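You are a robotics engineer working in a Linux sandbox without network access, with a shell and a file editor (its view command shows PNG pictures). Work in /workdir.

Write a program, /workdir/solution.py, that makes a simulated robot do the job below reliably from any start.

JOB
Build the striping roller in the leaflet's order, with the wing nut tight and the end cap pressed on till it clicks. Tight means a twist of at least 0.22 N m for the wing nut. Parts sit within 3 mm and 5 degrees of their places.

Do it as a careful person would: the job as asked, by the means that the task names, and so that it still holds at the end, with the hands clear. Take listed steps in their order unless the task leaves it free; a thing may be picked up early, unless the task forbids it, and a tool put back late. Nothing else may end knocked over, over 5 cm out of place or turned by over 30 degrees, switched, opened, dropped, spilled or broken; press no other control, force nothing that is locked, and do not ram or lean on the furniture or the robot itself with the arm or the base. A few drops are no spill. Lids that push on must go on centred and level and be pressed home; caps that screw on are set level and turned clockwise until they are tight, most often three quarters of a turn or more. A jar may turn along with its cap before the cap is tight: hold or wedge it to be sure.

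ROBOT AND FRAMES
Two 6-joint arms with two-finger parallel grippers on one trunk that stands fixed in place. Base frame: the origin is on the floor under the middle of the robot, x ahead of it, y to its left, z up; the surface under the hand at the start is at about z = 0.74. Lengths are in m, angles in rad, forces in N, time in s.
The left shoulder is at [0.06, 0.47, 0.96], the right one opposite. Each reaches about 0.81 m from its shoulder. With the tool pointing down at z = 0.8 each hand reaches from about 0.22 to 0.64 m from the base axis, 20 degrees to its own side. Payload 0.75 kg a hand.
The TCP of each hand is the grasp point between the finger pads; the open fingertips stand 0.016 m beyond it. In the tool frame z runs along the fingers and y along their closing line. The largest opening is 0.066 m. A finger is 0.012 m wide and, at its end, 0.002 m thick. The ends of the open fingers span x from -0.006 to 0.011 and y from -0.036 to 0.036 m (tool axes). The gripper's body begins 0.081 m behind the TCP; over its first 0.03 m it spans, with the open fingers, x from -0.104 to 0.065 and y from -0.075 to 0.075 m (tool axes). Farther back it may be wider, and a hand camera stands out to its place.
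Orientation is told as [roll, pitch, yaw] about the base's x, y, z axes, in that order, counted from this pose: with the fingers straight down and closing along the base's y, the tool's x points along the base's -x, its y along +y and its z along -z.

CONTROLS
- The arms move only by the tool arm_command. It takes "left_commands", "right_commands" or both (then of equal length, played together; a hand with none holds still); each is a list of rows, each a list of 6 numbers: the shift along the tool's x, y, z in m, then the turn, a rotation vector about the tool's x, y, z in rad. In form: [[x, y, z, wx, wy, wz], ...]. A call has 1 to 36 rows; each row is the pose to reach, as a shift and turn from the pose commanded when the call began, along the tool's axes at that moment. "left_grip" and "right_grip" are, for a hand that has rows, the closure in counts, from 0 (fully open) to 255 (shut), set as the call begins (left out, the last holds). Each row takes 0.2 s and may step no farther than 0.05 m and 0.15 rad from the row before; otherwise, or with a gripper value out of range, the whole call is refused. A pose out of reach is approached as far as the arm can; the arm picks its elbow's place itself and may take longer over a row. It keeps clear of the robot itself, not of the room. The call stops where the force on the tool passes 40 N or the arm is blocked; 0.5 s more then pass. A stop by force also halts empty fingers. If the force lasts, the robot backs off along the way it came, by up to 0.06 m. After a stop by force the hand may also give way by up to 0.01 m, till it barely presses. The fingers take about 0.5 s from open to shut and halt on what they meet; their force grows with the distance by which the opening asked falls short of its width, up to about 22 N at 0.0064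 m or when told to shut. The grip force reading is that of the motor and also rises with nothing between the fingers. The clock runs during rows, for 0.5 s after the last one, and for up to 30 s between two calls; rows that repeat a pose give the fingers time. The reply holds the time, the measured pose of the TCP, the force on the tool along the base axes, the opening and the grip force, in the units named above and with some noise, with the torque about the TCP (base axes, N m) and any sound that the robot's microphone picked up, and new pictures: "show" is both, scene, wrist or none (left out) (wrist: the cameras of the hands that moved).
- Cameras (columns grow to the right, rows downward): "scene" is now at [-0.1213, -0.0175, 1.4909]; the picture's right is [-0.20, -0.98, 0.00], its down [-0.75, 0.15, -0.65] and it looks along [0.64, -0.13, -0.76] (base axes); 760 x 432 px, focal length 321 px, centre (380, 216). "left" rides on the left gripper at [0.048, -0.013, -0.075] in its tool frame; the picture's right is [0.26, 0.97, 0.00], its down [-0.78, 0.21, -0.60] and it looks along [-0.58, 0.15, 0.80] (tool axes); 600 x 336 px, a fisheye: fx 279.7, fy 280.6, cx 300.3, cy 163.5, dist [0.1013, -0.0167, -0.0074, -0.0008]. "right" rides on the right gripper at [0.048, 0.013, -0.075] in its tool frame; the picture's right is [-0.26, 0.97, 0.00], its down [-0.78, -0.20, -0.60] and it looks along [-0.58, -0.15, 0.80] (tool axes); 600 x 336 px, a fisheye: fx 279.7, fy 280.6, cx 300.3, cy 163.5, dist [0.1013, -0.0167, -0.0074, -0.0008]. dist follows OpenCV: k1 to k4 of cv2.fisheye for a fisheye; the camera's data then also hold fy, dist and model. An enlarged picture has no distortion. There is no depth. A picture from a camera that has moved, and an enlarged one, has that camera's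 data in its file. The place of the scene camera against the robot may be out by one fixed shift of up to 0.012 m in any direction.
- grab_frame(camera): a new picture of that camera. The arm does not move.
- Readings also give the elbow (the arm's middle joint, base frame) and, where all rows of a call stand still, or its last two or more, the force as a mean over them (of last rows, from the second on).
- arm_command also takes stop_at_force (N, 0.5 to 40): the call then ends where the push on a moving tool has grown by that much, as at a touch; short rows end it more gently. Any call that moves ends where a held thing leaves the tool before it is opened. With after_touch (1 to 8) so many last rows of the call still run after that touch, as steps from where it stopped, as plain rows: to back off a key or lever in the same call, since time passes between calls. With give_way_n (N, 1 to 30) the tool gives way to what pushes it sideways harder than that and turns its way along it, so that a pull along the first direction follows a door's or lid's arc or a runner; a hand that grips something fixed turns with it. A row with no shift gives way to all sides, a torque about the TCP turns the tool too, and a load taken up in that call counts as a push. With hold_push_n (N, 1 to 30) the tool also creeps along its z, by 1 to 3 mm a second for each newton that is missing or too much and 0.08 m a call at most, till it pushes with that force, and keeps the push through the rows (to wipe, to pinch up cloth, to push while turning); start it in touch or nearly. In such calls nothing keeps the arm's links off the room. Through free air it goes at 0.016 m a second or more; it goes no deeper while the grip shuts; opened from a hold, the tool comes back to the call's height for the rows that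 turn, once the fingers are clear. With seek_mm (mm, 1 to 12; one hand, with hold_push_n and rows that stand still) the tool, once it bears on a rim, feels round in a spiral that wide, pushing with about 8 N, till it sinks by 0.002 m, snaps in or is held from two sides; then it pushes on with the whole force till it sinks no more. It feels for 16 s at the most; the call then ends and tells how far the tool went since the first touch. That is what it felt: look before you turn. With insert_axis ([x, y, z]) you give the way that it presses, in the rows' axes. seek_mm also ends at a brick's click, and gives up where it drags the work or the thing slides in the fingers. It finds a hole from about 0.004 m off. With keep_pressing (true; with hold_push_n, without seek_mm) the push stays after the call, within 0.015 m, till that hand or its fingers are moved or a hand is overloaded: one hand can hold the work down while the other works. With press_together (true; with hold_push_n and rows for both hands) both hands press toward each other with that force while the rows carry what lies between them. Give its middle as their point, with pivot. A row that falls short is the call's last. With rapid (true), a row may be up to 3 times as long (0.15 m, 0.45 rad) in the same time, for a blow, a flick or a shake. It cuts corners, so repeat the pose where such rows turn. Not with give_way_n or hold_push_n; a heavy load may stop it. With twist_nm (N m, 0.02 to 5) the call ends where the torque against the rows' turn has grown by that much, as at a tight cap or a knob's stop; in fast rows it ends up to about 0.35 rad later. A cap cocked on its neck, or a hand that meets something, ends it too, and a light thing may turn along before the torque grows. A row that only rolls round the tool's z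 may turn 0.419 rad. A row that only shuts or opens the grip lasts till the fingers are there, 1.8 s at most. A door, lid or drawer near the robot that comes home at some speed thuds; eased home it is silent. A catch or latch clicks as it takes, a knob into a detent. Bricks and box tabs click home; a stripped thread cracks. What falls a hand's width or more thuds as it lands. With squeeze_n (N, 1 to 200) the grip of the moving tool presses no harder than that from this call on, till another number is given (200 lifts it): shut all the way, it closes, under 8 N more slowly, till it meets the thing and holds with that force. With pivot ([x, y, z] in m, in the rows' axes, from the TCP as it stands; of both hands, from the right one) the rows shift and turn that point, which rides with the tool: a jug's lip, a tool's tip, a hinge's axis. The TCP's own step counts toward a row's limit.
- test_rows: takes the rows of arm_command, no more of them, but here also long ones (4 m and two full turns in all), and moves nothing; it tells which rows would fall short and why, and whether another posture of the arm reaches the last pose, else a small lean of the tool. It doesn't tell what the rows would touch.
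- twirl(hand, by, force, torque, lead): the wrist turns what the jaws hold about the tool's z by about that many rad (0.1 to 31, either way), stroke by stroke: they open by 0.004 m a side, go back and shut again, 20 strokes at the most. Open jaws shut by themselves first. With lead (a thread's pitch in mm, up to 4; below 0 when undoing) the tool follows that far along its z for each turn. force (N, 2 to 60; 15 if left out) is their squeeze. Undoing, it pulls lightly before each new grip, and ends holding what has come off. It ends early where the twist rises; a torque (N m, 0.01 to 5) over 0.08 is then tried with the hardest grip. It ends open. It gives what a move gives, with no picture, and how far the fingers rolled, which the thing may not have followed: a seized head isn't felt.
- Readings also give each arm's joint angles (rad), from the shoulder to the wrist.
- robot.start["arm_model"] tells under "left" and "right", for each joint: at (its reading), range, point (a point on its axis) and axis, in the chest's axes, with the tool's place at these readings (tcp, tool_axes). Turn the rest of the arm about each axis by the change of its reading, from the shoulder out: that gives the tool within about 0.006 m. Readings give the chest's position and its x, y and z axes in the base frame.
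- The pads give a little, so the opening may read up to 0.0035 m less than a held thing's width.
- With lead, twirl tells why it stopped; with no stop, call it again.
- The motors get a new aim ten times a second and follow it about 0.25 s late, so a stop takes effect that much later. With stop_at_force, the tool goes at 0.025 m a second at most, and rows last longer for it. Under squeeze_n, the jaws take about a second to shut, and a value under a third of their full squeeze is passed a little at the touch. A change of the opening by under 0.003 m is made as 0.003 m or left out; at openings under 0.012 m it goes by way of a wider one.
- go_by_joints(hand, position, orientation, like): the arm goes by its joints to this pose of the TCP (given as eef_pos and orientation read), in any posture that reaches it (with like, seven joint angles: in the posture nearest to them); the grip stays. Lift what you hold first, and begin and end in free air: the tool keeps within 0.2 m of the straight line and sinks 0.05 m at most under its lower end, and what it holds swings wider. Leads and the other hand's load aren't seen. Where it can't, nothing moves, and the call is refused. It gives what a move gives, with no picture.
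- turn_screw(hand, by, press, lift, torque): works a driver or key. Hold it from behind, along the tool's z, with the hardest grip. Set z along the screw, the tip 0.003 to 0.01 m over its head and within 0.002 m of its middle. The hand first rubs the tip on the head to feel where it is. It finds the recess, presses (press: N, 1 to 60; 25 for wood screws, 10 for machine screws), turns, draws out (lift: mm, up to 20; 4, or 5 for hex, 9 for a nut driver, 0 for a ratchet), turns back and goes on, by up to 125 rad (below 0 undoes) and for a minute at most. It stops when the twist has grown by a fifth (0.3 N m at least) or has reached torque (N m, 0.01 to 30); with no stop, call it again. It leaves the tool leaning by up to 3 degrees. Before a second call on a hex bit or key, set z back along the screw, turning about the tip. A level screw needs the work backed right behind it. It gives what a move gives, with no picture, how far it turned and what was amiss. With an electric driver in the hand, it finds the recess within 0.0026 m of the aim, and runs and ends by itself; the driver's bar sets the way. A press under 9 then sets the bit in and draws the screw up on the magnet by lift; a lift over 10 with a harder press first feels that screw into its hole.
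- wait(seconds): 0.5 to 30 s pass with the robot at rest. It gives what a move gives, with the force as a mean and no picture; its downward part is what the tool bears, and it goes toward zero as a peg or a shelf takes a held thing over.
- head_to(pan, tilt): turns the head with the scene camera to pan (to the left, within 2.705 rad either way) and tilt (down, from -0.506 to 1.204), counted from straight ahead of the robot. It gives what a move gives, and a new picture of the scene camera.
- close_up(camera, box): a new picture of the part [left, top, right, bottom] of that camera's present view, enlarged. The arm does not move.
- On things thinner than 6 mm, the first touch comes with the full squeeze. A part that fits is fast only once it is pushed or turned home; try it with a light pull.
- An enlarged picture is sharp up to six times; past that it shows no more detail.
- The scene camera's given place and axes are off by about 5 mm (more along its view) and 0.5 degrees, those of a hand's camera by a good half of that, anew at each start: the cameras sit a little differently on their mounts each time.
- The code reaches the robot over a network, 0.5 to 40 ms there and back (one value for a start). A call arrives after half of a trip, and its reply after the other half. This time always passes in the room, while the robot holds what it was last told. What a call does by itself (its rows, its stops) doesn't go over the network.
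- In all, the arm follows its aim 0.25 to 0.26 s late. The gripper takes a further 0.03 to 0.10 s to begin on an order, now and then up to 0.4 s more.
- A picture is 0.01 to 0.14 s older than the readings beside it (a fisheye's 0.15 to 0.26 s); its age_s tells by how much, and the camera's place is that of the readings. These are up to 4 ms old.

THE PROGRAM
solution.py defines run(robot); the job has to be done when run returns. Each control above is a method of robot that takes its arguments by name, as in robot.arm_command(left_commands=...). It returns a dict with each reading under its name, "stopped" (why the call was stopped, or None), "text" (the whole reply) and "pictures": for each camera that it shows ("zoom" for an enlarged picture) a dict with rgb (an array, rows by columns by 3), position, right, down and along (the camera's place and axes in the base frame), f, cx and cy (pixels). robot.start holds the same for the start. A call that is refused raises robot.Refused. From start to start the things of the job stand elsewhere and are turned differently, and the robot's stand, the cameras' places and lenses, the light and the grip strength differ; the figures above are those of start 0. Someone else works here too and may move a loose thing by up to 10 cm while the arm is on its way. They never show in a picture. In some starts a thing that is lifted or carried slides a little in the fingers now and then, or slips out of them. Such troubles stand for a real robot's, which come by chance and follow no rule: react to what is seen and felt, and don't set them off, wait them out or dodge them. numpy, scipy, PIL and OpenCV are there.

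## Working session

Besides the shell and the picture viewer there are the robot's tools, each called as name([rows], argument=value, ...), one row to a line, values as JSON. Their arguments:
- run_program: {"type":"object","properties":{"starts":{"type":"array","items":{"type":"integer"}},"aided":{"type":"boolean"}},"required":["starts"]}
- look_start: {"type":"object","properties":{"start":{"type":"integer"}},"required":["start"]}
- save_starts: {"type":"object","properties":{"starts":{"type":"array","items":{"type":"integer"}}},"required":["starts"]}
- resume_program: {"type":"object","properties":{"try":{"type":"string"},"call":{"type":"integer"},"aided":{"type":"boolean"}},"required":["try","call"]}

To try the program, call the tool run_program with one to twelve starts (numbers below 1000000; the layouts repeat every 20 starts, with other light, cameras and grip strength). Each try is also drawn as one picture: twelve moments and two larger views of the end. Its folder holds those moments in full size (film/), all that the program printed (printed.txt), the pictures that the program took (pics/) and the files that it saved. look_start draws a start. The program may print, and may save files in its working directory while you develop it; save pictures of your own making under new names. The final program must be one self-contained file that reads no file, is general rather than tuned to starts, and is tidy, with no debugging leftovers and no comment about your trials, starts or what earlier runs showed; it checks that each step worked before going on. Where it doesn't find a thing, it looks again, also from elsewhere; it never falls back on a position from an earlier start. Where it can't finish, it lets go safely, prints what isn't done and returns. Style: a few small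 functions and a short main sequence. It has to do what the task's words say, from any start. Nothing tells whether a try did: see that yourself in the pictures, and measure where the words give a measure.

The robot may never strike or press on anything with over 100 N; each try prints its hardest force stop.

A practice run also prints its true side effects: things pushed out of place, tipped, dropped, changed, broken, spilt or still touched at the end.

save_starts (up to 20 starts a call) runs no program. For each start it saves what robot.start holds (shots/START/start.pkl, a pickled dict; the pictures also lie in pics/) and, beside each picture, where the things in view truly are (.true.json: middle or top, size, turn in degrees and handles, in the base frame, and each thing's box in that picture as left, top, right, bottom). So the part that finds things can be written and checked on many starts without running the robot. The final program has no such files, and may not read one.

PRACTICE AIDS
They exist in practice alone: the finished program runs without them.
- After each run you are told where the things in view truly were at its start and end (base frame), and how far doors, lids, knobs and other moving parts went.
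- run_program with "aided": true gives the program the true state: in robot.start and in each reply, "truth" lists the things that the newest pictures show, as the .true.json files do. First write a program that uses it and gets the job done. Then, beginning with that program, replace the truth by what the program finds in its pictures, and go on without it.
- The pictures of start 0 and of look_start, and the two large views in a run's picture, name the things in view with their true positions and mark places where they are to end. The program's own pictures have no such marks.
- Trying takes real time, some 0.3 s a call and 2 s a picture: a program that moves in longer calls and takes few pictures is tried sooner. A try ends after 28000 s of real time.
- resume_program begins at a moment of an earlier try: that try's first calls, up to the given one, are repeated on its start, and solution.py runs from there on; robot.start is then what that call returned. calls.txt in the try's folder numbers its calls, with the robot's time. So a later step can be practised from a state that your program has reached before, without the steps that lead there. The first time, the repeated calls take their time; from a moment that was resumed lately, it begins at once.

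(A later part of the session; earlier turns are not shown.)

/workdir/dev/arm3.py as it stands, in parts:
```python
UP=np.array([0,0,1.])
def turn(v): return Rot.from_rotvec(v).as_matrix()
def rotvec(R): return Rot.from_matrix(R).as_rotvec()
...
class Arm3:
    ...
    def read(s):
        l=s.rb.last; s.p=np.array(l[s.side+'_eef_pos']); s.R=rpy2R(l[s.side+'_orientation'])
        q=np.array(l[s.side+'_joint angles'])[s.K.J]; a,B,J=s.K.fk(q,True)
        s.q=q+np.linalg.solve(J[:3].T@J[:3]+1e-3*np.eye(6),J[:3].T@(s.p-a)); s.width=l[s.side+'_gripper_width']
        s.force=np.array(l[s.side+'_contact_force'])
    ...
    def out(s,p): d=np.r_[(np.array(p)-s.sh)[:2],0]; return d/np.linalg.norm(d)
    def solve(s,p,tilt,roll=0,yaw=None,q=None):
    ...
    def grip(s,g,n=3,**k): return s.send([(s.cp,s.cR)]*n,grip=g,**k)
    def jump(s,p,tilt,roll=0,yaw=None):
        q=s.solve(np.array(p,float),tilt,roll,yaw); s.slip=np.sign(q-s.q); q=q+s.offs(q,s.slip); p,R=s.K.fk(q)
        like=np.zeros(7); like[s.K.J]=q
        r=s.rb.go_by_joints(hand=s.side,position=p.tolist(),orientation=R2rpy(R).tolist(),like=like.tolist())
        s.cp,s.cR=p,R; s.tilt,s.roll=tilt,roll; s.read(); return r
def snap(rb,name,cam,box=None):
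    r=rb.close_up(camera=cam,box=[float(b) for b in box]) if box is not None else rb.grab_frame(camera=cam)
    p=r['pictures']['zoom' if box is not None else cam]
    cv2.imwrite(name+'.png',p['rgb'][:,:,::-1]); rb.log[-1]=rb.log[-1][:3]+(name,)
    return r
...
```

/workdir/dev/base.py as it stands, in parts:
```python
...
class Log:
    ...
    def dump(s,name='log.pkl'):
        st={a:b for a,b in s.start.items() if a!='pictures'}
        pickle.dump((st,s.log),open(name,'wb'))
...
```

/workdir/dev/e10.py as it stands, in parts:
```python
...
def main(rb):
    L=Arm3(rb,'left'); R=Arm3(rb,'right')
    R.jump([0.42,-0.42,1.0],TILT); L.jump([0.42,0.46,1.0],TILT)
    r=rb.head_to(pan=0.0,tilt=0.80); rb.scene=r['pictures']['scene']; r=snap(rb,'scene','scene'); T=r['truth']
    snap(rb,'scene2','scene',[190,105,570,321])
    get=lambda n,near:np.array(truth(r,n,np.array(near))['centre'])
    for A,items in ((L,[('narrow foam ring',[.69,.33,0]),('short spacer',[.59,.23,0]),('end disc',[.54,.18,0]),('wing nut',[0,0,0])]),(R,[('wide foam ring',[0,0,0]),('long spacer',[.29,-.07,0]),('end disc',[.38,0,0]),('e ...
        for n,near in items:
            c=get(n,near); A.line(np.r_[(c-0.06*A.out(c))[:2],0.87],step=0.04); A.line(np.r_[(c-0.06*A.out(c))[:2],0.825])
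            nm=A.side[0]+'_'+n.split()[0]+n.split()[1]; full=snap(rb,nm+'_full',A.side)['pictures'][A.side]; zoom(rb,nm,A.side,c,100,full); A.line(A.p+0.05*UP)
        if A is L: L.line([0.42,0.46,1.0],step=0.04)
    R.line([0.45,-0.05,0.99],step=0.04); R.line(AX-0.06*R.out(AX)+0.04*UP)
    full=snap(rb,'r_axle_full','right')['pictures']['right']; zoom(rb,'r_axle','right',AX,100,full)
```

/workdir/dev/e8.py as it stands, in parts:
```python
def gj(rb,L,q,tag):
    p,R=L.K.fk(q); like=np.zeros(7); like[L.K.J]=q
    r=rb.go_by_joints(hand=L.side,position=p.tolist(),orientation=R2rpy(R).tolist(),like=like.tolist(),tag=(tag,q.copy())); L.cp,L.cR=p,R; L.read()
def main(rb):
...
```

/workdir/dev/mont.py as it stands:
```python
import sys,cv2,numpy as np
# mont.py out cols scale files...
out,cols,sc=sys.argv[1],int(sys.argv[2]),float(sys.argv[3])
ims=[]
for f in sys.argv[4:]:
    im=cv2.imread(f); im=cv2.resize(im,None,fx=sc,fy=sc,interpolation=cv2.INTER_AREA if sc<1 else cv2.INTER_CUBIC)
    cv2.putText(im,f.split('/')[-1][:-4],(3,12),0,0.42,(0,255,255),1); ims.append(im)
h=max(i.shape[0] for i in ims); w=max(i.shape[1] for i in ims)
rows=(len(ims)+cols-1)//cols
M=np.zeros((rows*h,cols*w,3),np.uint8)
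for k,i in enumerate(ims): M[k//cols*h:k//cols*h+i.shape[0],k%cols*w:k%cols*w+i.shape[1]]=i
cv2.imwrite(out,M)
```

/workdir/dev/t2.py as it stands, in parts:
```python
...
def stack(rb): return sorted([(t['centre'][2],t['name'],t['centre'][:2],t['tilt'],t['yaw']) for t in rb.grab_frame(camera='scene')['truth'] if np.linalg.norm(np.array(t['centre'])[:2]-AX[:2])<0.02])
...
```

View /workdir/v/a.png

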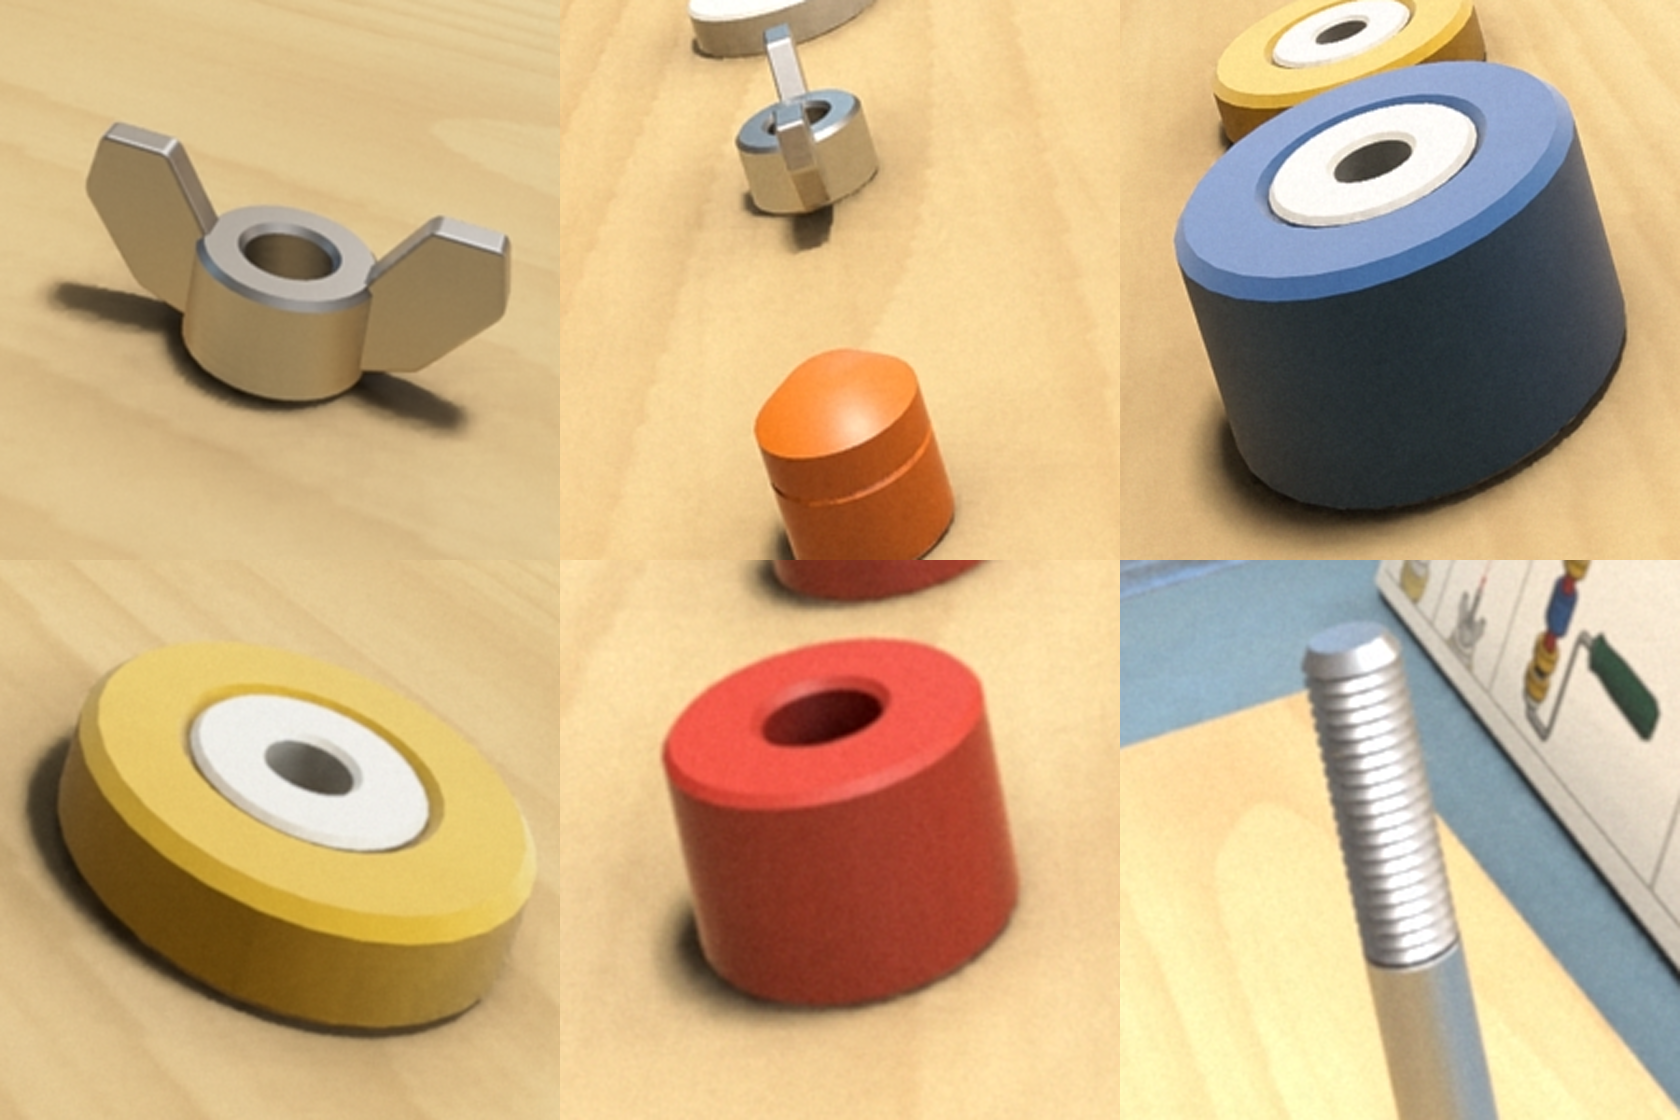

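```bash
cd /workdir/dev; cat > vis.py <<'E'
def unit(v): return v/np.linalg.norm(v,axis=-1,keepdims=True)
class Shape:
    def __init__(s,r,side,circles,wing=None): s.r=r/1000; s.side=np.array(side)/1000; s.circles=circles; s.wing=wing
    def outline(s,eye):
        """Points and tangents of the edges seen from eye (own frame)."""
        a0=np.arctan2(eye[1],eye[0]); half=np.arccos(min(0.99,s.r/np.hypot(*eye[:2]))); P=[];T=[];G=[]
        for g,(r,z,arc) in enumerate(s.circles):
            lo,hi={'all':(-np.pi,np.pi),'near':(-half,half),'far':(half,2*np.pi-half)}[arc]; n=int(8+1.1*(hi-lo)*r**0.75)
            a=a0+lo+(hi-lo)*(np.arange(n)+0.5)/n
            P.append(np.c_[r*np.cos(a),r*np.sin(a),np.full(n,z)]/1000); T.append(np.c_[-np.sin(a),np.cos(a),0*a]); G+=[g]*n
        z=np.linspace(*s.side,int(8+600*np.ptp(s.side)))
        for a in (a0-half,a0+half):
            P.append(np.c_[0*z+s.r*np.cos(a),0*z+s.r*np.sin(a),z]); T.append(np.tile([0,0,1.],(len(z),1))); G+=[-1]*len(z)
        P,T,G=np.vstack(P),np.vstack(T),np.array(G)
        if s.wing is not None:
            W=np.array(s.wing,float); t=np.linspace(0.15,0.85,4)[:,None]; ww=[];tt=[];gg=[]
            for sx in (-1,1):
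                for sy in (-1,1):
                    for k,(a,b) in enumerate(zip(W,W[1:])):
                        A,B=(np.array([sx*v[0],sy*WING_T,v[1]])/1000 for v in (a,b)); out=np.array([sx*(b-a)[1],0,-(b-a)[0]])
                        if sy*eye[1]>WING_T/1000 or out@(eye-A)>0: ww.append(A+(B-A)*t); tt.append(np.tile(unit(B-A),(4,1))); gg+=[10+k]*4
            P,T,G=np.vstack([P]+ww),np.vstack([T]+tt),np.r_[G,gg]
        s.G=G
        return P,T
WING_T=1.6
def ring(r,h,c,hub=False):
    return Shape(r,(c,h-c),[(r-c,h,'all'),(r,h-c,'near'),(r,c,'near'),(4.5,h-0.3,'all')]+([(11,h-0.3,'all')] if hub else []))
SHAPES={'disc':ring(17,8,0.8),'narrow':ring(23,11,1.5,True),'wide':ring(23,26,1.5,True),'short':ring(12,9,0.7),'long':ring(12,16,0.7),
 'nut':Shape(9,(0.8,9.2),[(8.2,10,'all'),(9,9.2,'near'),(9,0.8,'near'),(4.5,9.7,'all')],[(9,2),(13.5,3),(21,11),(20,17),(14.5,17),(9,9.5)]),
 'cap':Shape(8,(0.5,12),[(8,12,'near'),(8,7.5,'near'),(8,0.5,'near')]),
 'axle':Shape(4,(-60,-1.2),[(2.8,0,'all'),(4,-1.2,'near'),(4,-26,'near')])}
class View:
    def __init__(s,pic):
        s.eye=np.array(pic['position']); s.axes=np.array([pic['right'],pic['down'],pic['along']]); s.f=pic['f']; s.mid=np.array([pic['cx'],pic['cy']])
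        s.rgb=pic['rgb']; s.log=cv2.GaussianBlur(np.log(pic['rgb'].astype(np.float32)+30),(0,0),1.2)
    def pixel(s,X):
        d=(X-s.eye)@s.axes.T; return s.mid+s.f*d[...,:2]/d[...,2:]
    def sample(s,uv,img=None):
        uv=uv.astype(np.float32); return cv2.remap(s.log if img is None else img,uv[...,0],uv[...,1],cv2.INTER_LINEAR,borderMode=cv2.BORDER_REPLICATE)
    def edges(s,shape,c,R):
        P,T=shape.outline((s.eye-c)@R); P=P@R.T; uv=s.pixel(c+P); t=unit(s.pixel(c+P+1e-4*T@R.T)-uv)
        return P,uv,np.c_[-t[:,1],t[:,0]]
    def search(s,shape,centres,turns,slack,keep=6):
        k=s.f*slack/np.linalg.norm(centres.mean(0)-s.eye); sc=min(1,2/k)
        im=cv2.resize(s.log,None,fx=sc,fy=sc,interpolation=cv2.INTER_AREA); gx,gy=(cv2.Sobel(im,-1,a,1-a)/8 for a in (1,0))
        g=np.array([((gx*np.cos(a)+gy*np.sin(a))**2).sum(2) for a in np.arange(12)*np.pi/12]); m=g.max(0)
        g=(g>0.88*m)*m/(m+0.035**2)
        M=np.array([cv2.GaussianBlur(cv2.dilate(x,np.ones((3,3))),(0,0),1.2) for x in g.astype(np.float32)]); M[:,[0,-1]]=M[:,:,[0,-1]]=0
        C=((centres-s.eye)@s.axes.T).astype(np.float32); S=[]
        for R in turns:
            P,_,n=s.edges(shape,centres.mean(0),R); P,n=P[::2],n[::2]; b=np.round(np.arctan2(n[:,1],n[:,0])*12/np.pi).astype(int)%12; P=(P@s.axes.T).astype(np.float32)
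            w=np.float32(s.f*sc)/(C[:,2:]+P[:,2]); u,v=(np.clip((C[:,i:i+1]+P[:,i])*w+np.float32((s.mid[i]+0.5)*sc),0,M.shape[2-i]-1).astype(np.int32) for i in (0,1))
            S.append(M[b,v,u].mean(1))
        S=np.array(S); best=S.max(0); out=[]
        for _ in range(keep):
            i=best.argmax(); out.append((best[i],centres[i],turns[S[:,i].argmax()])); best[np.linalg.norm(centres-centres[i],axis=1)<4*slack]=-1
        return out
    def refine(s,shape,c,R,slack=0.001,stiff=0.002,hide=None):
        c0,R0_=c,R
        for sig in np.geomspace(slack,0.00012,12):
            P,uv,n=s.edges(shape,c,R); k=s.f/np.linalg.norm(c-s.eye); sig=max(sig*k,1.0); t=np.arange(-int(2.5*sig)-2,int(2.5*sig)+3)
            prof=s.sample(uv[:,None]+n[:,None]*t[:,None]); g=np.linalg.norm(prof[:,2:]-prof[:,:-2],axis=2)/2
            a,m,b=g[:,:-2],g[:,1:-1],g[:,2:]; peak=(m>a)&(m>=b); at=t[2:-2]+0.5*(a-b)/np.minimum(a+b-2*m,-1e-9)*peak
            w=peak*m**2/(m**2+0.02**2)*np.exp(-0.5*(at/sig)**2); i=w.argmax(1); e=at[np.arange(len(i)),i]; w=w.max(1)
            inside=((uv>3)&(uv<np.array(s.rgb.shape[1::-1])-4)).all(1)
            if hide is not None: inside&=~hide(c+P)
            w=w*inside
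            J=np.stack([((s.pixel(c+P+1e-5*d)-uv)*n).sum(1)*1e5 for d in [*np.eye(3),*(np.cross(x,P) for x in np.eye(3))]],1)
            pr=np.r_[[0.01*k]*3,[stiff*k]*3]**2
            d=np.linalg.solve(J.T@(J*w[:,None])+np.diag(pr),J.T@(w*e)+pr*np.r_[c0-c,rotvec(R0_@R.T)])
            c=c+d[:3]; R=turn(d[3:])@R
        s.dbg=(uv,n,e,w,shape.G,k)
        return w.sum()/max(inside.sum(),0.6*len(w)),c,R
def lattice(c,eye,across,deep,step,n=5):
    z=unit(c-eye); x=unit(np.cross(z,UP)); a=np.arange(-across,across+1e-9,step); d=np.linalg.norm(c-eye)
    A,B,D=(g.reshape(-1,1) for g in np.meshgrid(a,a,np.linspace(-deep,deep,n)))
    return eye+(z*d+x*A+np.cross(z,x)*B)*(1+D/d)
def locate(V,shape,c,R,across,deep,lean,yaws=(0,),hide=None,keep=6):
    z=unit((c-V.eye)*[1,1,0]); x=np.cross(z,UP); L=[-lean,0,lean] if lean else [0]
    turns=[turn(a*z+b*x)@R@turn(y*UP) for a in L for b in L for y in yaws]
    C=V.search(shape,lattice(c,V.eye,across,deep,0.001),turns,0.0008,keep)
    return max((V.refine(shape,c,R,hide=hide) for _,c,R in C),key=lambda f:f[0])
E
cat > lib.py <<'E'
import sys,glob,os
for f in ('base','kin','arm3','vis'): exec(open(f'/workdir/dev/{f}.py').read())
def load(run):
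    st,log=pickle.load(open(run+'/log.pkl','rb')); D={}; last=dict(st)
    for n,k,r,t in log:
        last.update(r)
        if isinstance(t,str):
            p=dict(list(r['pictures'].values())[0]); p['file']=f'{run}/{t}.png'; p['truth']=r.get('truth'); p['last']=dict(last); D[t]=p
    return D
def view(p): p['rgb']=cv2.imread(p['file'])[:,:,::-1].copy(); return View(p)
def draw(V,shape,c,R,text='',size=300,pad=1.25):
    P,uv,n=V.edges(shape,c,R); ok=((uv>0)&(uv<V.rgb.shape[1::-1])).all(1); ok=ok if ok.any() else ~ok; m=(uv[ok].min(0)+uv[ok].max(0))/2; w=max(np.ptp(uv[ok],axis=0).max()*pad,40); k=size/w
    im=cv2.warpAffine(V.rgb[:,:,::-1],np.array([[-k,0,size/2+k*m[0]],[0,-k,size/2+k*m[1]]]),(size,size),flags=cv2.INTER_CUBIC)
    for p in uv: cv2.circle(im,tuple(np.int32((size/2-k*(p-m))*8)),7,(0,255,0),-1,cv2.LINE_AA,3)
    cv2.putText(im,text,(2,12),0,0.42,(0,0,0),3); cv2.putText(im,text,(2,12),0,0.42,(255,255,255),1); return im
def sheet(I,cols,name='/workdir/v/a.png'):
    I=I+[I[0]*0]*(-len(I)%cols); cv2.imwrite(name,np.vstack([np.hstack(I[i:i+cols]) for i in range(0,len(I),cols)]))
NAMES={'disc':'end disc','narrow':'narrow foam ring','wide':'wide foam ring','short':'short spacer','long':'long spacer','nut':'wing nut','cap':'end cap'}
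E
cat > /tmp/c.py <<'E'
exec(open('/workdir/dev/lib.py').read())
N=[('l_narrowfoam','narrow',[.689,.329]),('l_shortspacer','short',[.59,.23]),('l_enddisc','disc',[.541,.181]),('l_wingnut','nut',[.488,.127]),('r_widefoam','wide',[.318,-.148]),('r_longspacer','long',[.29,-.071]),('r_enddisc','disc',[.385,.025]),('r_endcap','cap',[.431,.071]),('r_axle','axle',[.6069,-.0384])]
I=[];F=[]
for s in range(10):
    D=load(f'runs/016_start{s}'); o=''
    for nm,k,xy in N:
        V=view(D[nm]); c0=np.r_[xy,0.927 if k=='axle' else 0.752]; t=time.time()
        sc,c,R=locate(V,SHAPES[k],c0,turn(UP*np.pi/4),0.035,0.02,0.09); u=unit((c0-V.eye)*[1,1,0]); B=np.array([u,np.cross(UP,u),UP])
        e=B@(c-c0)*1000; a=np.degrees(B@R[:,2])[:2]; F.append((s,nm,k,c,R))
        o+=f'{sc:.2f}({e[0]:.0f},{e[1]:.0f},{e[2]:.0f}|{a[0]:.1f},{a[1]:.1f}) '
        I.append(draw(V,SHAPES[k],c,R,f'{s} {sc:.2f}',200))
    print(o,round(time.time()-t,1))
sheet(I[:63],9); pickle.dump(F,open('/tmp/F.pkl','wb'))
E
cd ..; python3 /tmp/c.py
```

```text
0.68(5,-2,5|-1.2,-1.1) 0.73(5,-7,4|-1.1,-0.9) 0.73(5,-7,5|-1.5,-0.9) 0.67(5,-7,4|-0.0,-1.4) 0.77(-7,-24,-4|0.6,-3.2) 0.75(-7,-22,-5|0.7,-3.8) 0.73(-7,-20,-5|0.7,-4.5) 0.70(-2,-19,-9|7.5,-6.7) 0.79(-6,-11,-4|-0.9,-6.1)  0.3
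0.71(4,14,-9|3.3,2.8) 0.74(3,20,-9|3.4,2.1) 0.76(2,13,-10|3.2,3.1) 0.65(0,15,-9|3.8,3.3) 0.76(-4,-20,4|-0.6,-4.4) 0.73(-3,-18,4|-0.5,-4.9) 0.74(-4,-17,5|-0.6,-5.6) 0.69(2,-14,2|6.6,-7.9) 0.80(-2,-11,3|1.6,-7.2)  0.3
0.73(1,1,-2|1.7,-0.2) 0.75(1,2,-3|1.7,-0.3) 0.77(1,2,-2|1.3,-0.3) 0.65(-1,3,-2|2.6,-0.3) 0.72(-10,10,-7|1.9,1.5) 0.73(-9,9,-8|2.0,1.6) 0.65(-10,7,-8|1.8,2.4) 0.72(-5,5,-11|8.6,2.7) 0.89(-7,7,-8|-0.6,2.9)  0.3
0.68(-4,-7,-3|2.2,1.4) 0.74(-3,-7,-4|2.2,1.5) 0.75(-4,-7,-3|2.0,1.6) 0.65(-5,-5,-4|4.3,1.0) 0.77(-2,9,-11|1.6,4.4) 0.74(-1,9,-12|1.8,4.4) 0.72(-2,6,-11|1.5,5.6) 0.71(3,5,-15|8.8,5.9) 0.86(0,5,-12|-1.4,6.3)  0.3
0.60(-2,-2,-2|0.4,-5.3) 0.74(-1,-3,-3|0.4,-5.4) 0.60(-3,-2,-2|0.2,-4.8) 0.64(-3,-1,-2|1.6,-5.2) 0.71(-6,21,-7|1.1,4.2) 0.72(-5,20,-8|1.2,4.6) 0.65(-5,16,-9|0.8,6.1) 0.68(2,14,-11|-2.9,6.1) 0.89(-2,10,-9|-0.0,8.0)  0.3
0.68(-3,-11,-6|1.6,-4.9) 0.74(-2,-10,-7|1.6,-5.1) 0.72(-3,-9,-7|1.5,-4.6) 0.61(-4,-8,-7|2.4,-5.1) 0.71(-5,-3,3|0.4,0.8) 0.70(-4,-2,2|0.6,0.6) 0.66(-5,-3,4|0.2,0.8) 0.66(0,-3,0|7.5,-0.3) 0.80(-5,-1,3|-2.4,0.7)  0.3
0.67(-0,11,-2|0.4,2.7) 0.75(-0,13,-2|0.4,2.3) 0.65(-1,12,-1|-0.1,2.4) 0.67(-3,13,-1|0.9,2.5) 0.76(2,-9,2|-0.4,-2.0) 0.74(3,-7,1|-0.3,-2.4) 0.66(2,-7,2|-0.4,-2.6) 0.70(9,-6,-0|-4.1,-2.7) 0.82(4,-2,0|1.6,-3.6)  0.3
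0.68(-2,-4,-7|1.7,-0.1) 0.77(-1,-4,-8|1.7,0.1) 0.73(-3,-4,-7|1.5,0.4) 0.64(-2,-3,-8|3.4,-0.5) 0.72(-3,4,1|-0.1,-0.9) 0.75(-2,4,-0|0.2,-1.0) 0.68(-2,3,-0|-0.2,-0.7) 0.63(2,2,-4|11.5,-2.4) 0.87(-2,3,-0|-3.2,-0.3)  0.3
0.71(1,-2,0|0.1,0.2) 0.68(2,-3,-0|0.1,-0.0) 0.74(0,-4,0|-0.3,0.2) 0.60(0,-2,-1|2.2,-0.3) 0.80(2,-22,-3|0.8,0.5) 0.77(2,-21,-3|0.8,0.0) 0.77(2,-19,-3|0.9,-0.6) 0.69(6,-18,-5|8.3,-2.6) 0.81(-1,-9,-3|-0.2,-2.3)  0.3
0.72(1,0,2|0.1,-0.6) 0.72(1,1,2|0.2,-0.9) 0.73(0,1,2|-0.1,-0.8) 0.62(-1,2,1|0.6,-1.2) 0.78(-7,-12,4|-0.6,-0.2) 0.72(-5,-11,4|-0.5,-0.6) 0.76(-7,-10,5|-0.5,-0.8) 0.69(-2,-9,1|6.9,-2.1) 0.81(-9,-5,4|-3.7,-1.5)  0.3
```

View /workdir/v/a.png

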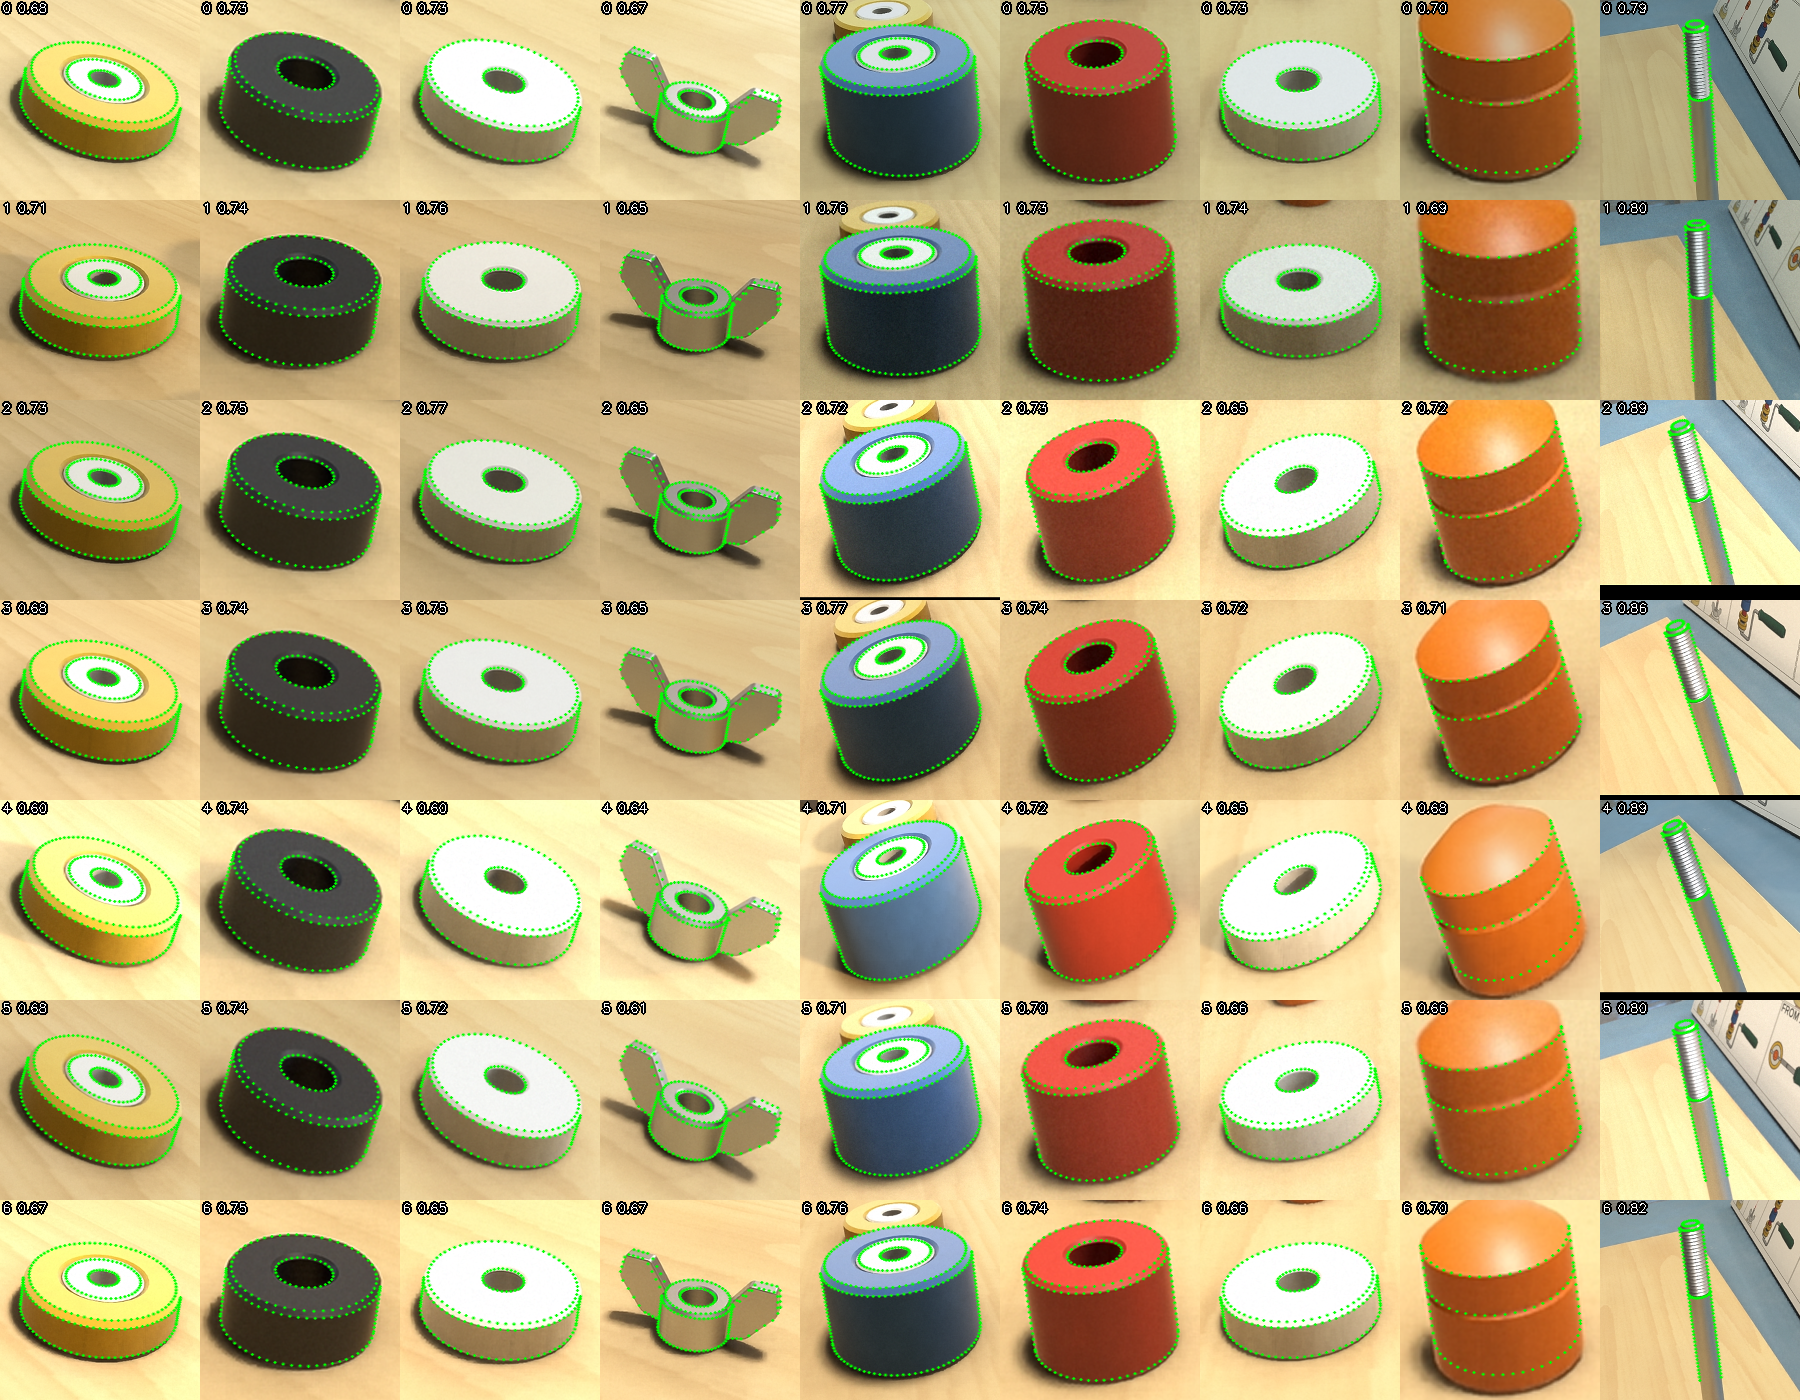

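```bash
cd /workdir; cat > /tmp/d.py <<'E'
exec(open('/workdir/dev/lib.py').read())
F=pickle.load(open('/tmp/F.pkl','rb')); Ds={s:load(f'runs/016_start{s}') for s in range(10)}
def rect(V,c,ex,ez,x0,x1,z0,z1,k):
    X,Z=np.meshgrid(np.arange(x0,x1,1/k),np.arange(z1,z0,-1/k)); return V.sample(V.pixel(c+X[...,None]*ex/1000+Z[...,None]*ez/1000),V.rgb)[:,:,::-1].astype(float)
def gridded(A,x0,x1,z0,z1,k):
    A=np.mean(A,0).astype(np.uint8).copy()
    for x in range(x0,x1):
        for z in range(z0,z1+1): cv2.circle(A,(int((x-x0)*k),int((z1-z)*k)),2 if x%5==0 and z%5==0 else 0,(255,0,0),-1)
    return A
A=[];B=[];C=[];E=[]
for s,nm,k,c,R in F:
    if k not in('nut','cap','axle'): continue
    V=view(Ds[s][nm]); up=[f for f in F if f[0]==s and f[1]==nm[0]+'_enddisc'][0][4][:,2]
    if k!='axle':
        w=np.cross(R[:,2],up); R=turn(w)@R; sc,c,R=V.refine(SHAPES[k],c,R,stiff=0.3 if k=='cap' else 0.05)
    if k=='nut':
        sy=np.sign((V.eye-c)@R[:,1]); A.append(rect(V,c+sy*0.0016*R[:,1],R[:,0],R[:,2],-25,25,-5,20,28))
    else:
        x=unit(np.cross(R[:,2],V.eye-c)); print(k,np.degrees(np.arcsin(unit(V.eye-c)@R[:,2])).round(1),end=' ')
        (B if k=='cap' else C).append(rect(V,c,x,R[:,2],-10,10,*((-5,20) if k=='cap' else (-30,5)),28 if k=='cap' else 20))
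cv2.imwrite('v/a.png',np.hstack([gridded(A,-25,25,-5,20,28)[:,:900],gridded(B,-10,10,-5,20,28),gridded(C,-10,10,-30,5,20)]))
E
python3 /tmp/d.py
```

```text
cap 31.7 axle 23.5 cap 30.4 axle 18.2 cap 33.7 axle 25.6 cap 33.1 axle 26.3 cap 32.6 axle 23.6 cap 31.0 axle 23.2 cap 30.7 axle 19.1 cap 31.8 axle 24.8 cap 29.6 axle 22.7 cap 31.6 axle 24.7 
```

View /workdir/v/a.png

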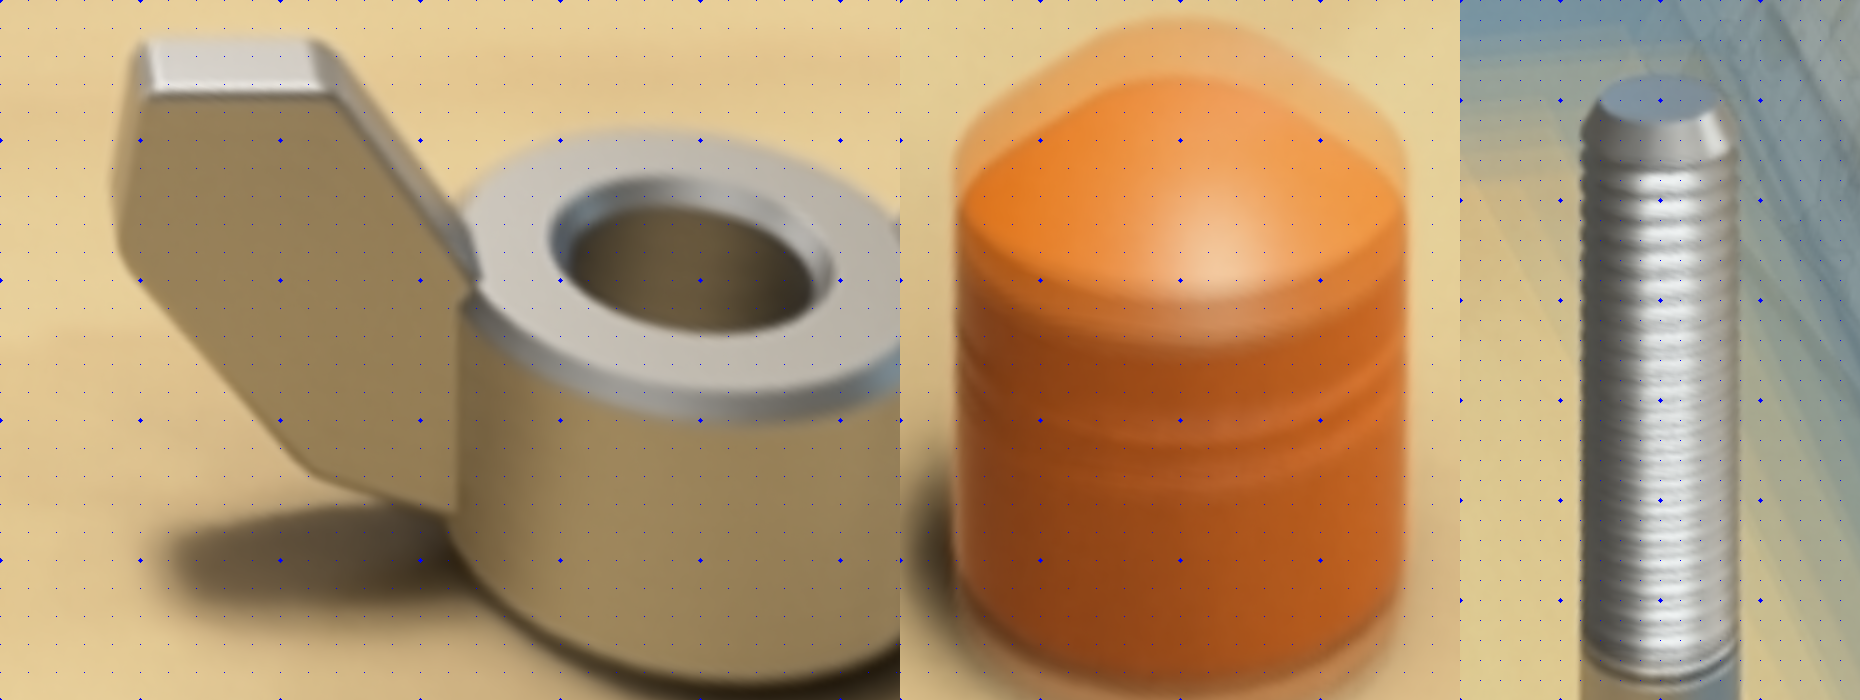

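```bash
cd /workdir; cat > /tmp/e.py <<'E'
exec(open('/workdir/dev/lib.py').read())
F=pickle.load(open('/tmp/F.pkl','rb')); Ds={s:load(f'runs/016_start{s}') for s in range(10)}
def mk(k,p):
    if k=='cap': return Shape(8,(0.5,p[0]),[(8,p[0],'near'),(8,p[1],'near'),(8,0.4,'near')])
    if k=='nut': return Shape(9,(0.8,p[0]-p[1]),[(9-p[1],p[0],'all'),(9,p[0]-p[1],'near'),(9,p[2],'near'),(p[3],p[0]-p[4],'all')],[(9,1.8),(13.7,3.1),(20.8,11.2),(p[5],p[6]),(p[7],p[6]),(8.4,10.2)])
    if k=='axle': return Shape(4,(-60,-p[1]),[(p[0],0,'all'),(4,-p[1],'near'),(4,-p[2],'near')])
    r,h=dict(disc=(17,8),narrow=(23,11),wide=(23,26),short=(12,9),long=(12,16))[k]
    return Shape(r,(p[0],h-p[0]),[(r-p[0],h,'all'),(r,h-p[0],'near'),(r-p[1],p[2],'near'),(p[3],h-p[4],'all')]+([(p[5],h-p[6],'all')] if len(p)>5 else []))
P0=dict(cap=[13.6,8.7],nut=[10,0.8,0.8,4.5,0.3,20,16.6,13],axle=[2.9,1.3,26],disc=[.8,0,.8,4.5,.3],narrow=[1.5,0,1.5,4.5,.3,11,.3],wide=[1.5,0,1.5,4.5,.3,11,.3],short=[.7,0,.7,4.5,.3],long=[.7,0,.7,4.5,.3])
for k in sys.argv[1:]:
    X=[]
    for s,nm,kk,c,R in F:
        if kk!=k: continue
        up=[f for f in F if f[0]==s and f[1]==nm[0]+'_enddisc'][0][4][:,2]
        if k=='cap': R=turn(np.cross(R[:,2],up))@R; c=np.r_[c[:2],0.752+[f for f in F if f[0]==s and f[1]=='r_enddisc'][0][3][2]-0.752]
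        V=view(Ds[s][nm])
        if k=='cap': _,c,R=locate(V,mk(k,P0[k]),c,R,0.006,0.006,0)
        X.append([V,c,R,up])
    def ev(p,keep=False):
        o=[V.refine(mk(k,p),c,R,slack=0.0003) for V,c,R,_ in X]
        if keep:
            for x,f in zip(X,o): x[1:3]=f[1:]
        return np.mean([f[0] for f in o])
    p=np.array(P0[k],float); b=b0=ev(p,True)
    for st in (0.4,0.4,0.2,0.2,0.1,0.1):
        for i in range(len(p)):
            for sg in (1,-1):
                q=p.copy(); q[i]+=sg*st; v=ev(q)
                if v>b: p=q; b=ev(p,True); break
    print(k,p.round(2),round(b0,3),round(b,3),'pitch',np.round([np.degrees(unit((c-V.eye)*[1,1,0])@(R[:,2]-up)) for V,c,R,up in X],1))
E
(python3 /tmp/e.py cap nut axle disc > /tmp/o1 &  python3 /tmp/e.py narrow wide short long > /tmp/o2; wait); cat /tmp/o1 /tmp/o2
```

```text
cap [13.6  8.7] 0.86 0.86 pitch [2.  1.5 1.9 2.1 1.4 2.2 2.2 0.8 2.6 2. ]
nut [10.2  0.7  0.9  5.  -0.  19.9 17.  12.5] 0.657 0.761 pitch [ 0.1  0.5  0.2  0.5 -0.4 -0.5  0.6  0.1  0.4 -0. ]
axle [ 3.   1.7 26. ] 0.847 0.863 pitch [ 1.   2.5  1.3  1.9  4.3  1.3  3.3 -0.4  2.7  0.2]
disc [0.7 0.  0.7 4.4 0.7] 0.709 0.793 pitch [ 0.1 -0.   0.  -0.  -0.  -0.   0.   0.   0.  -0.   0.1 -0.   0.1 -0.   0.  -0.   0.1 -0.1  0.  -0. ]
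narrow [ 1.5  0.1  1.3  4.4  0.6 11.5 -0.1] 0.686 0.813 pitch [ 0.6 -0.5  0.5 -0.2  1.8  1.5 -0.2  0.   0.2  0.4]
wide [ 1.5  0.1  1.3  4.3  0.6 11.4 -0. ] 0.75 0.866 pitch [-0.7 -0.6  0.3  0.6  0.6  0.3 -0.2 -0.  -0.3 -0.2]
short [ 0.7  0.2 -0.1  4.4  0.6] 0.735 0.793 pitch [ 0.3 -0.5  0.2 -0.1  0.4  0.4 -0.1 -0.2  0.1  0.1]
long [ 0.7  0.  -0.1  4.4  0.6] 0.734 0.828 pitch [-0.1  0.1 -0.2 -0.3 -0.4  0.   0.1 -0.3 -0.3 -0.2]
```

```bash
cd /workdir/dev; python3 - <<'E'
s=open('vis.py').read()
a=s.index('def ring('); b=s.index('class View')
s=s[:a]+'''def ring(r,h,c,hub=False):
    return Shape(r,(c,h-c),[(r-c,h,'all'),(r,h-c,'near'),(r,c,'near'),(r-c,0,'near'),(4.4,h-0.6,'all')]+([(11.4,h,'all')] if hub else []))
SHAPES={'disc':ring(17,8,0.7),'narrow':ring(23,11,1.5,True),'wide':ring(23,26,1.5,True),'short':ring(12,9,0.7),'long':ring(12,16,0.7),
 'nut':Shape(9,(0.8,9.5),[(8.3,10.2,'all'),(9,9.5,'near'),(9,0.8,'near'),(5,10.2,'all')],[(9,1.8),(13.7,3.1),(20.8,11.2),(19.9,17),(12.5,17),(8.4,10.2)]),
 'cap':Shape(8,(0.5,13.6),[(8,13.6,'near'),(8,8.7,'near'),(8,0.4,'near')]),
 'axle':Shape(4,(-60,-1.7),[(3,0,'all'),(4,-1.7,'near'),(4,-26,'near')])}
'''+s[b:]
open('vis.py','w').write(s)
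E
cat > e11.py <<'E'
def main(rb):
    L=Arm3(rb,'left'); R=Arm3(rb,'right')
    R.jump([0.38,-0.14,0.86],0); L.jump([0.52,0.22,0.86],5)
    for A in (L,R):
        for g in (0,90,170):
            A.grip(g,6); snap(rb,f'{A.side}{g}',A.side,[165,0,435,270]); print(A.width)
E
cat base.py kin.py arm3.py t2.py e11.py > ../solution.py
```

```text
(no output)
```

run_program(starts=[0,4], aided=true)

```text
start 0: the program ran to its end; ended at 14 s after 14 calls; force stops 0; side effects: none; picture: runs/017_start0/film.png
truly, at the start (base frame, m): end disc middle [0.541, 0.181, 0.756], turned -135.0 degrees; narrow foam ring middle [0.658, 0.191, 0.757], turned -135.0 degrees; short spacer middle [0.59, 0.23, 0.756], turned -135.0 degrees; narrow foam ring middle [0.714, 0.248, 0.757], turned -135.0 degrees; long spacer middle [0.336, -0.025, 0.76], turned -135.0 degrees; wide foam ring middle [0.318, -0.148, 0.765], turned -135.0 degrees; long spacer middle [0.29, -0.071, 0.76], turned -135.0 degrees; narrow foam ring middle [0.375, -0.092, 0.757], turned -135.0 degrees; short spacer middle [0.636, 0.276, 0.756], turned -135.0 degrees; narrow foam ring middle [0.689, 0.329, 0.757], turned -135.0 degrees; end disc middle [0.385, 0.025, 0.756], turned -135.0 degrees; wing nut middle [0.488, 0.127, 0.76], turned -135.0 degrees; end cap middle [0.431, 0.071, 0.76], turned -135.0 degrees; roller frame middle [0.541, -0.102, 0.84], turned -135.0 degrees; roller parts board middle [0.544, 0.021, 0.789], turned -135.0 degrees
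truly, at the end (base frame, m): end disc middle [0.541, 0.181, 0.756], turned -135.0 degrees; narrow foam ring middle [0.658, 0.191, 0.757], turned -135.0 degrees; short spacer middle [0.59, 0.23, 0.756], turned -135.0 degrees; narrow foam ring middle [0.714, 0.248, 0.757], turned -135.0 degrees; long spacer middle [0.336, -0.025, 0.76], turned -135.0 degrees; wide foam ring middle [0.318, -0.148, 0.765], turned -135.0 degrees; long spacer middle [0.29, -0.071, 0.76], turned -135.0 degrees; narrow foam ring middle [0.375, -0.092, 0.757], turned -135.0 degrees; short spacer middle [0.636, 0.276, 0.756], turned -135.0 degrees; narrow foam ring middle [0.689, 0.329, 0.757], turned -135.0 degrees; end disc middle [0.385, 0.025, 0.756], turned -135.0 degrees; wing nut middle [0.488, 0.127, 0.76], turned -135.0 degrees; end cap middle [0.431, 0.071, 0.76], turned -135.0 degrees; roller frame middle [0.541, -0.102, 0.84], turned -135.0 degrees; roller parts board middle [0.544, 0.021, 0.789], turned -135.0 degrees
0.0659
0.043
0.022
0.0659
0.043
0.022

start 4: the program ran to its end; ended at 14 s after 14 calls; force stops 0; side effects: none; picture: runs/017_start4/film.png
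truly, at the start (base frame, m): end disc middle [0.541, 0.181, 0.756], turned -135.0 degrees; narrow foam ring middle [0.658, 0.191, 0.757], turned -135.0 degrees; short spacer middle [0.59, 0.23, 0.756], turned -135.0 degrees; narrow foam ring middle [0.714, 0.248, 0.757], turned -135.0 degrees; long spacer middle [0.336, -0.025, 0.76], turned -135.0 degrees; wide foam ring middle [0.318, -0.148, 0.765], turned -135.0 degrees; long spacer middle [0.29, -0.071, 0.76], turned -135.0 degrees; narrow foam ring middle [0.375, -0.092, 0.757], turned -135.0 degrees; short spacer middle [0.636, 0.276, 0.756], turned -135.0 degrees; narrow foam ring middle [0.689, 0.329, 0.757], turned -135.0 degrees; end disc middle [0.385, 0.025, 0.756], turned -135.0 degrees; wing nut middle [0.488, 0.127, 0.76], turned -135.0 degrees; end cap middle [0.431, 0.071, 0.76], turned -135.0 degrees; roller frame middle [0.541, -0.102, 0.84], turned -135.0 degrees; roller parts board middle [0.544, 0.021, 0.789], turned -135.0 degrees
truly, at the end (base frame, m): end disc middle [0.541, 0.181, 0.756], turned -135.0 degrees; narrow foam ring middle [0.658, 0.191, 0.757], turned -135.0 degrees; short spacer middle [0.59, 0.23, 0.756], turned -135.0 degrees; narrow foam ring middle [0.714, 0.248, 0.757], turned -135.0 degrees; long spacer middle [0.336, -0.025, 0.76], turned -135.0 degrees; wide foam ring middle [0.318, -0.148, 0.765], turned -135.0 degrees; long spacer middle [0.29, -0.071, 0.76], turned -135.0 degrees; narrow foam ring middle [0.375, -0.092, 0.757], turned -135.0 degrees; short spacer middle [0.636, 0.276, 0.756], turned -135.0 degrees; narrow foam ring middle [0.689, 0.329, 0.757], turned -135.0 degrees; end disc middle [0.385, 0.025, 0.756], turned -135.0 degrees; wing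 nut middle [0.488, 0.127, 0.76], turned -135.0 degrees; end cap middle [0.431, 0.071, 0.76], turned -135.0 degrees; roller frame middle [0.541, -0.102, 0.84], turned -135.0 degrees; roller parts board middle [0.544, 0.021, 0.789], turned -135.0 degrees
0.0661
0.0431
0.0221
0.0661
0.0431
0.0221
```

```bash
cd /workdir; r=runs/017_start0; python3 dev/mont.py v/a.png 3 1.0 $r/left{0,90,170}.png $r/right{0,90,170}.png
```

```text
(no output)
```

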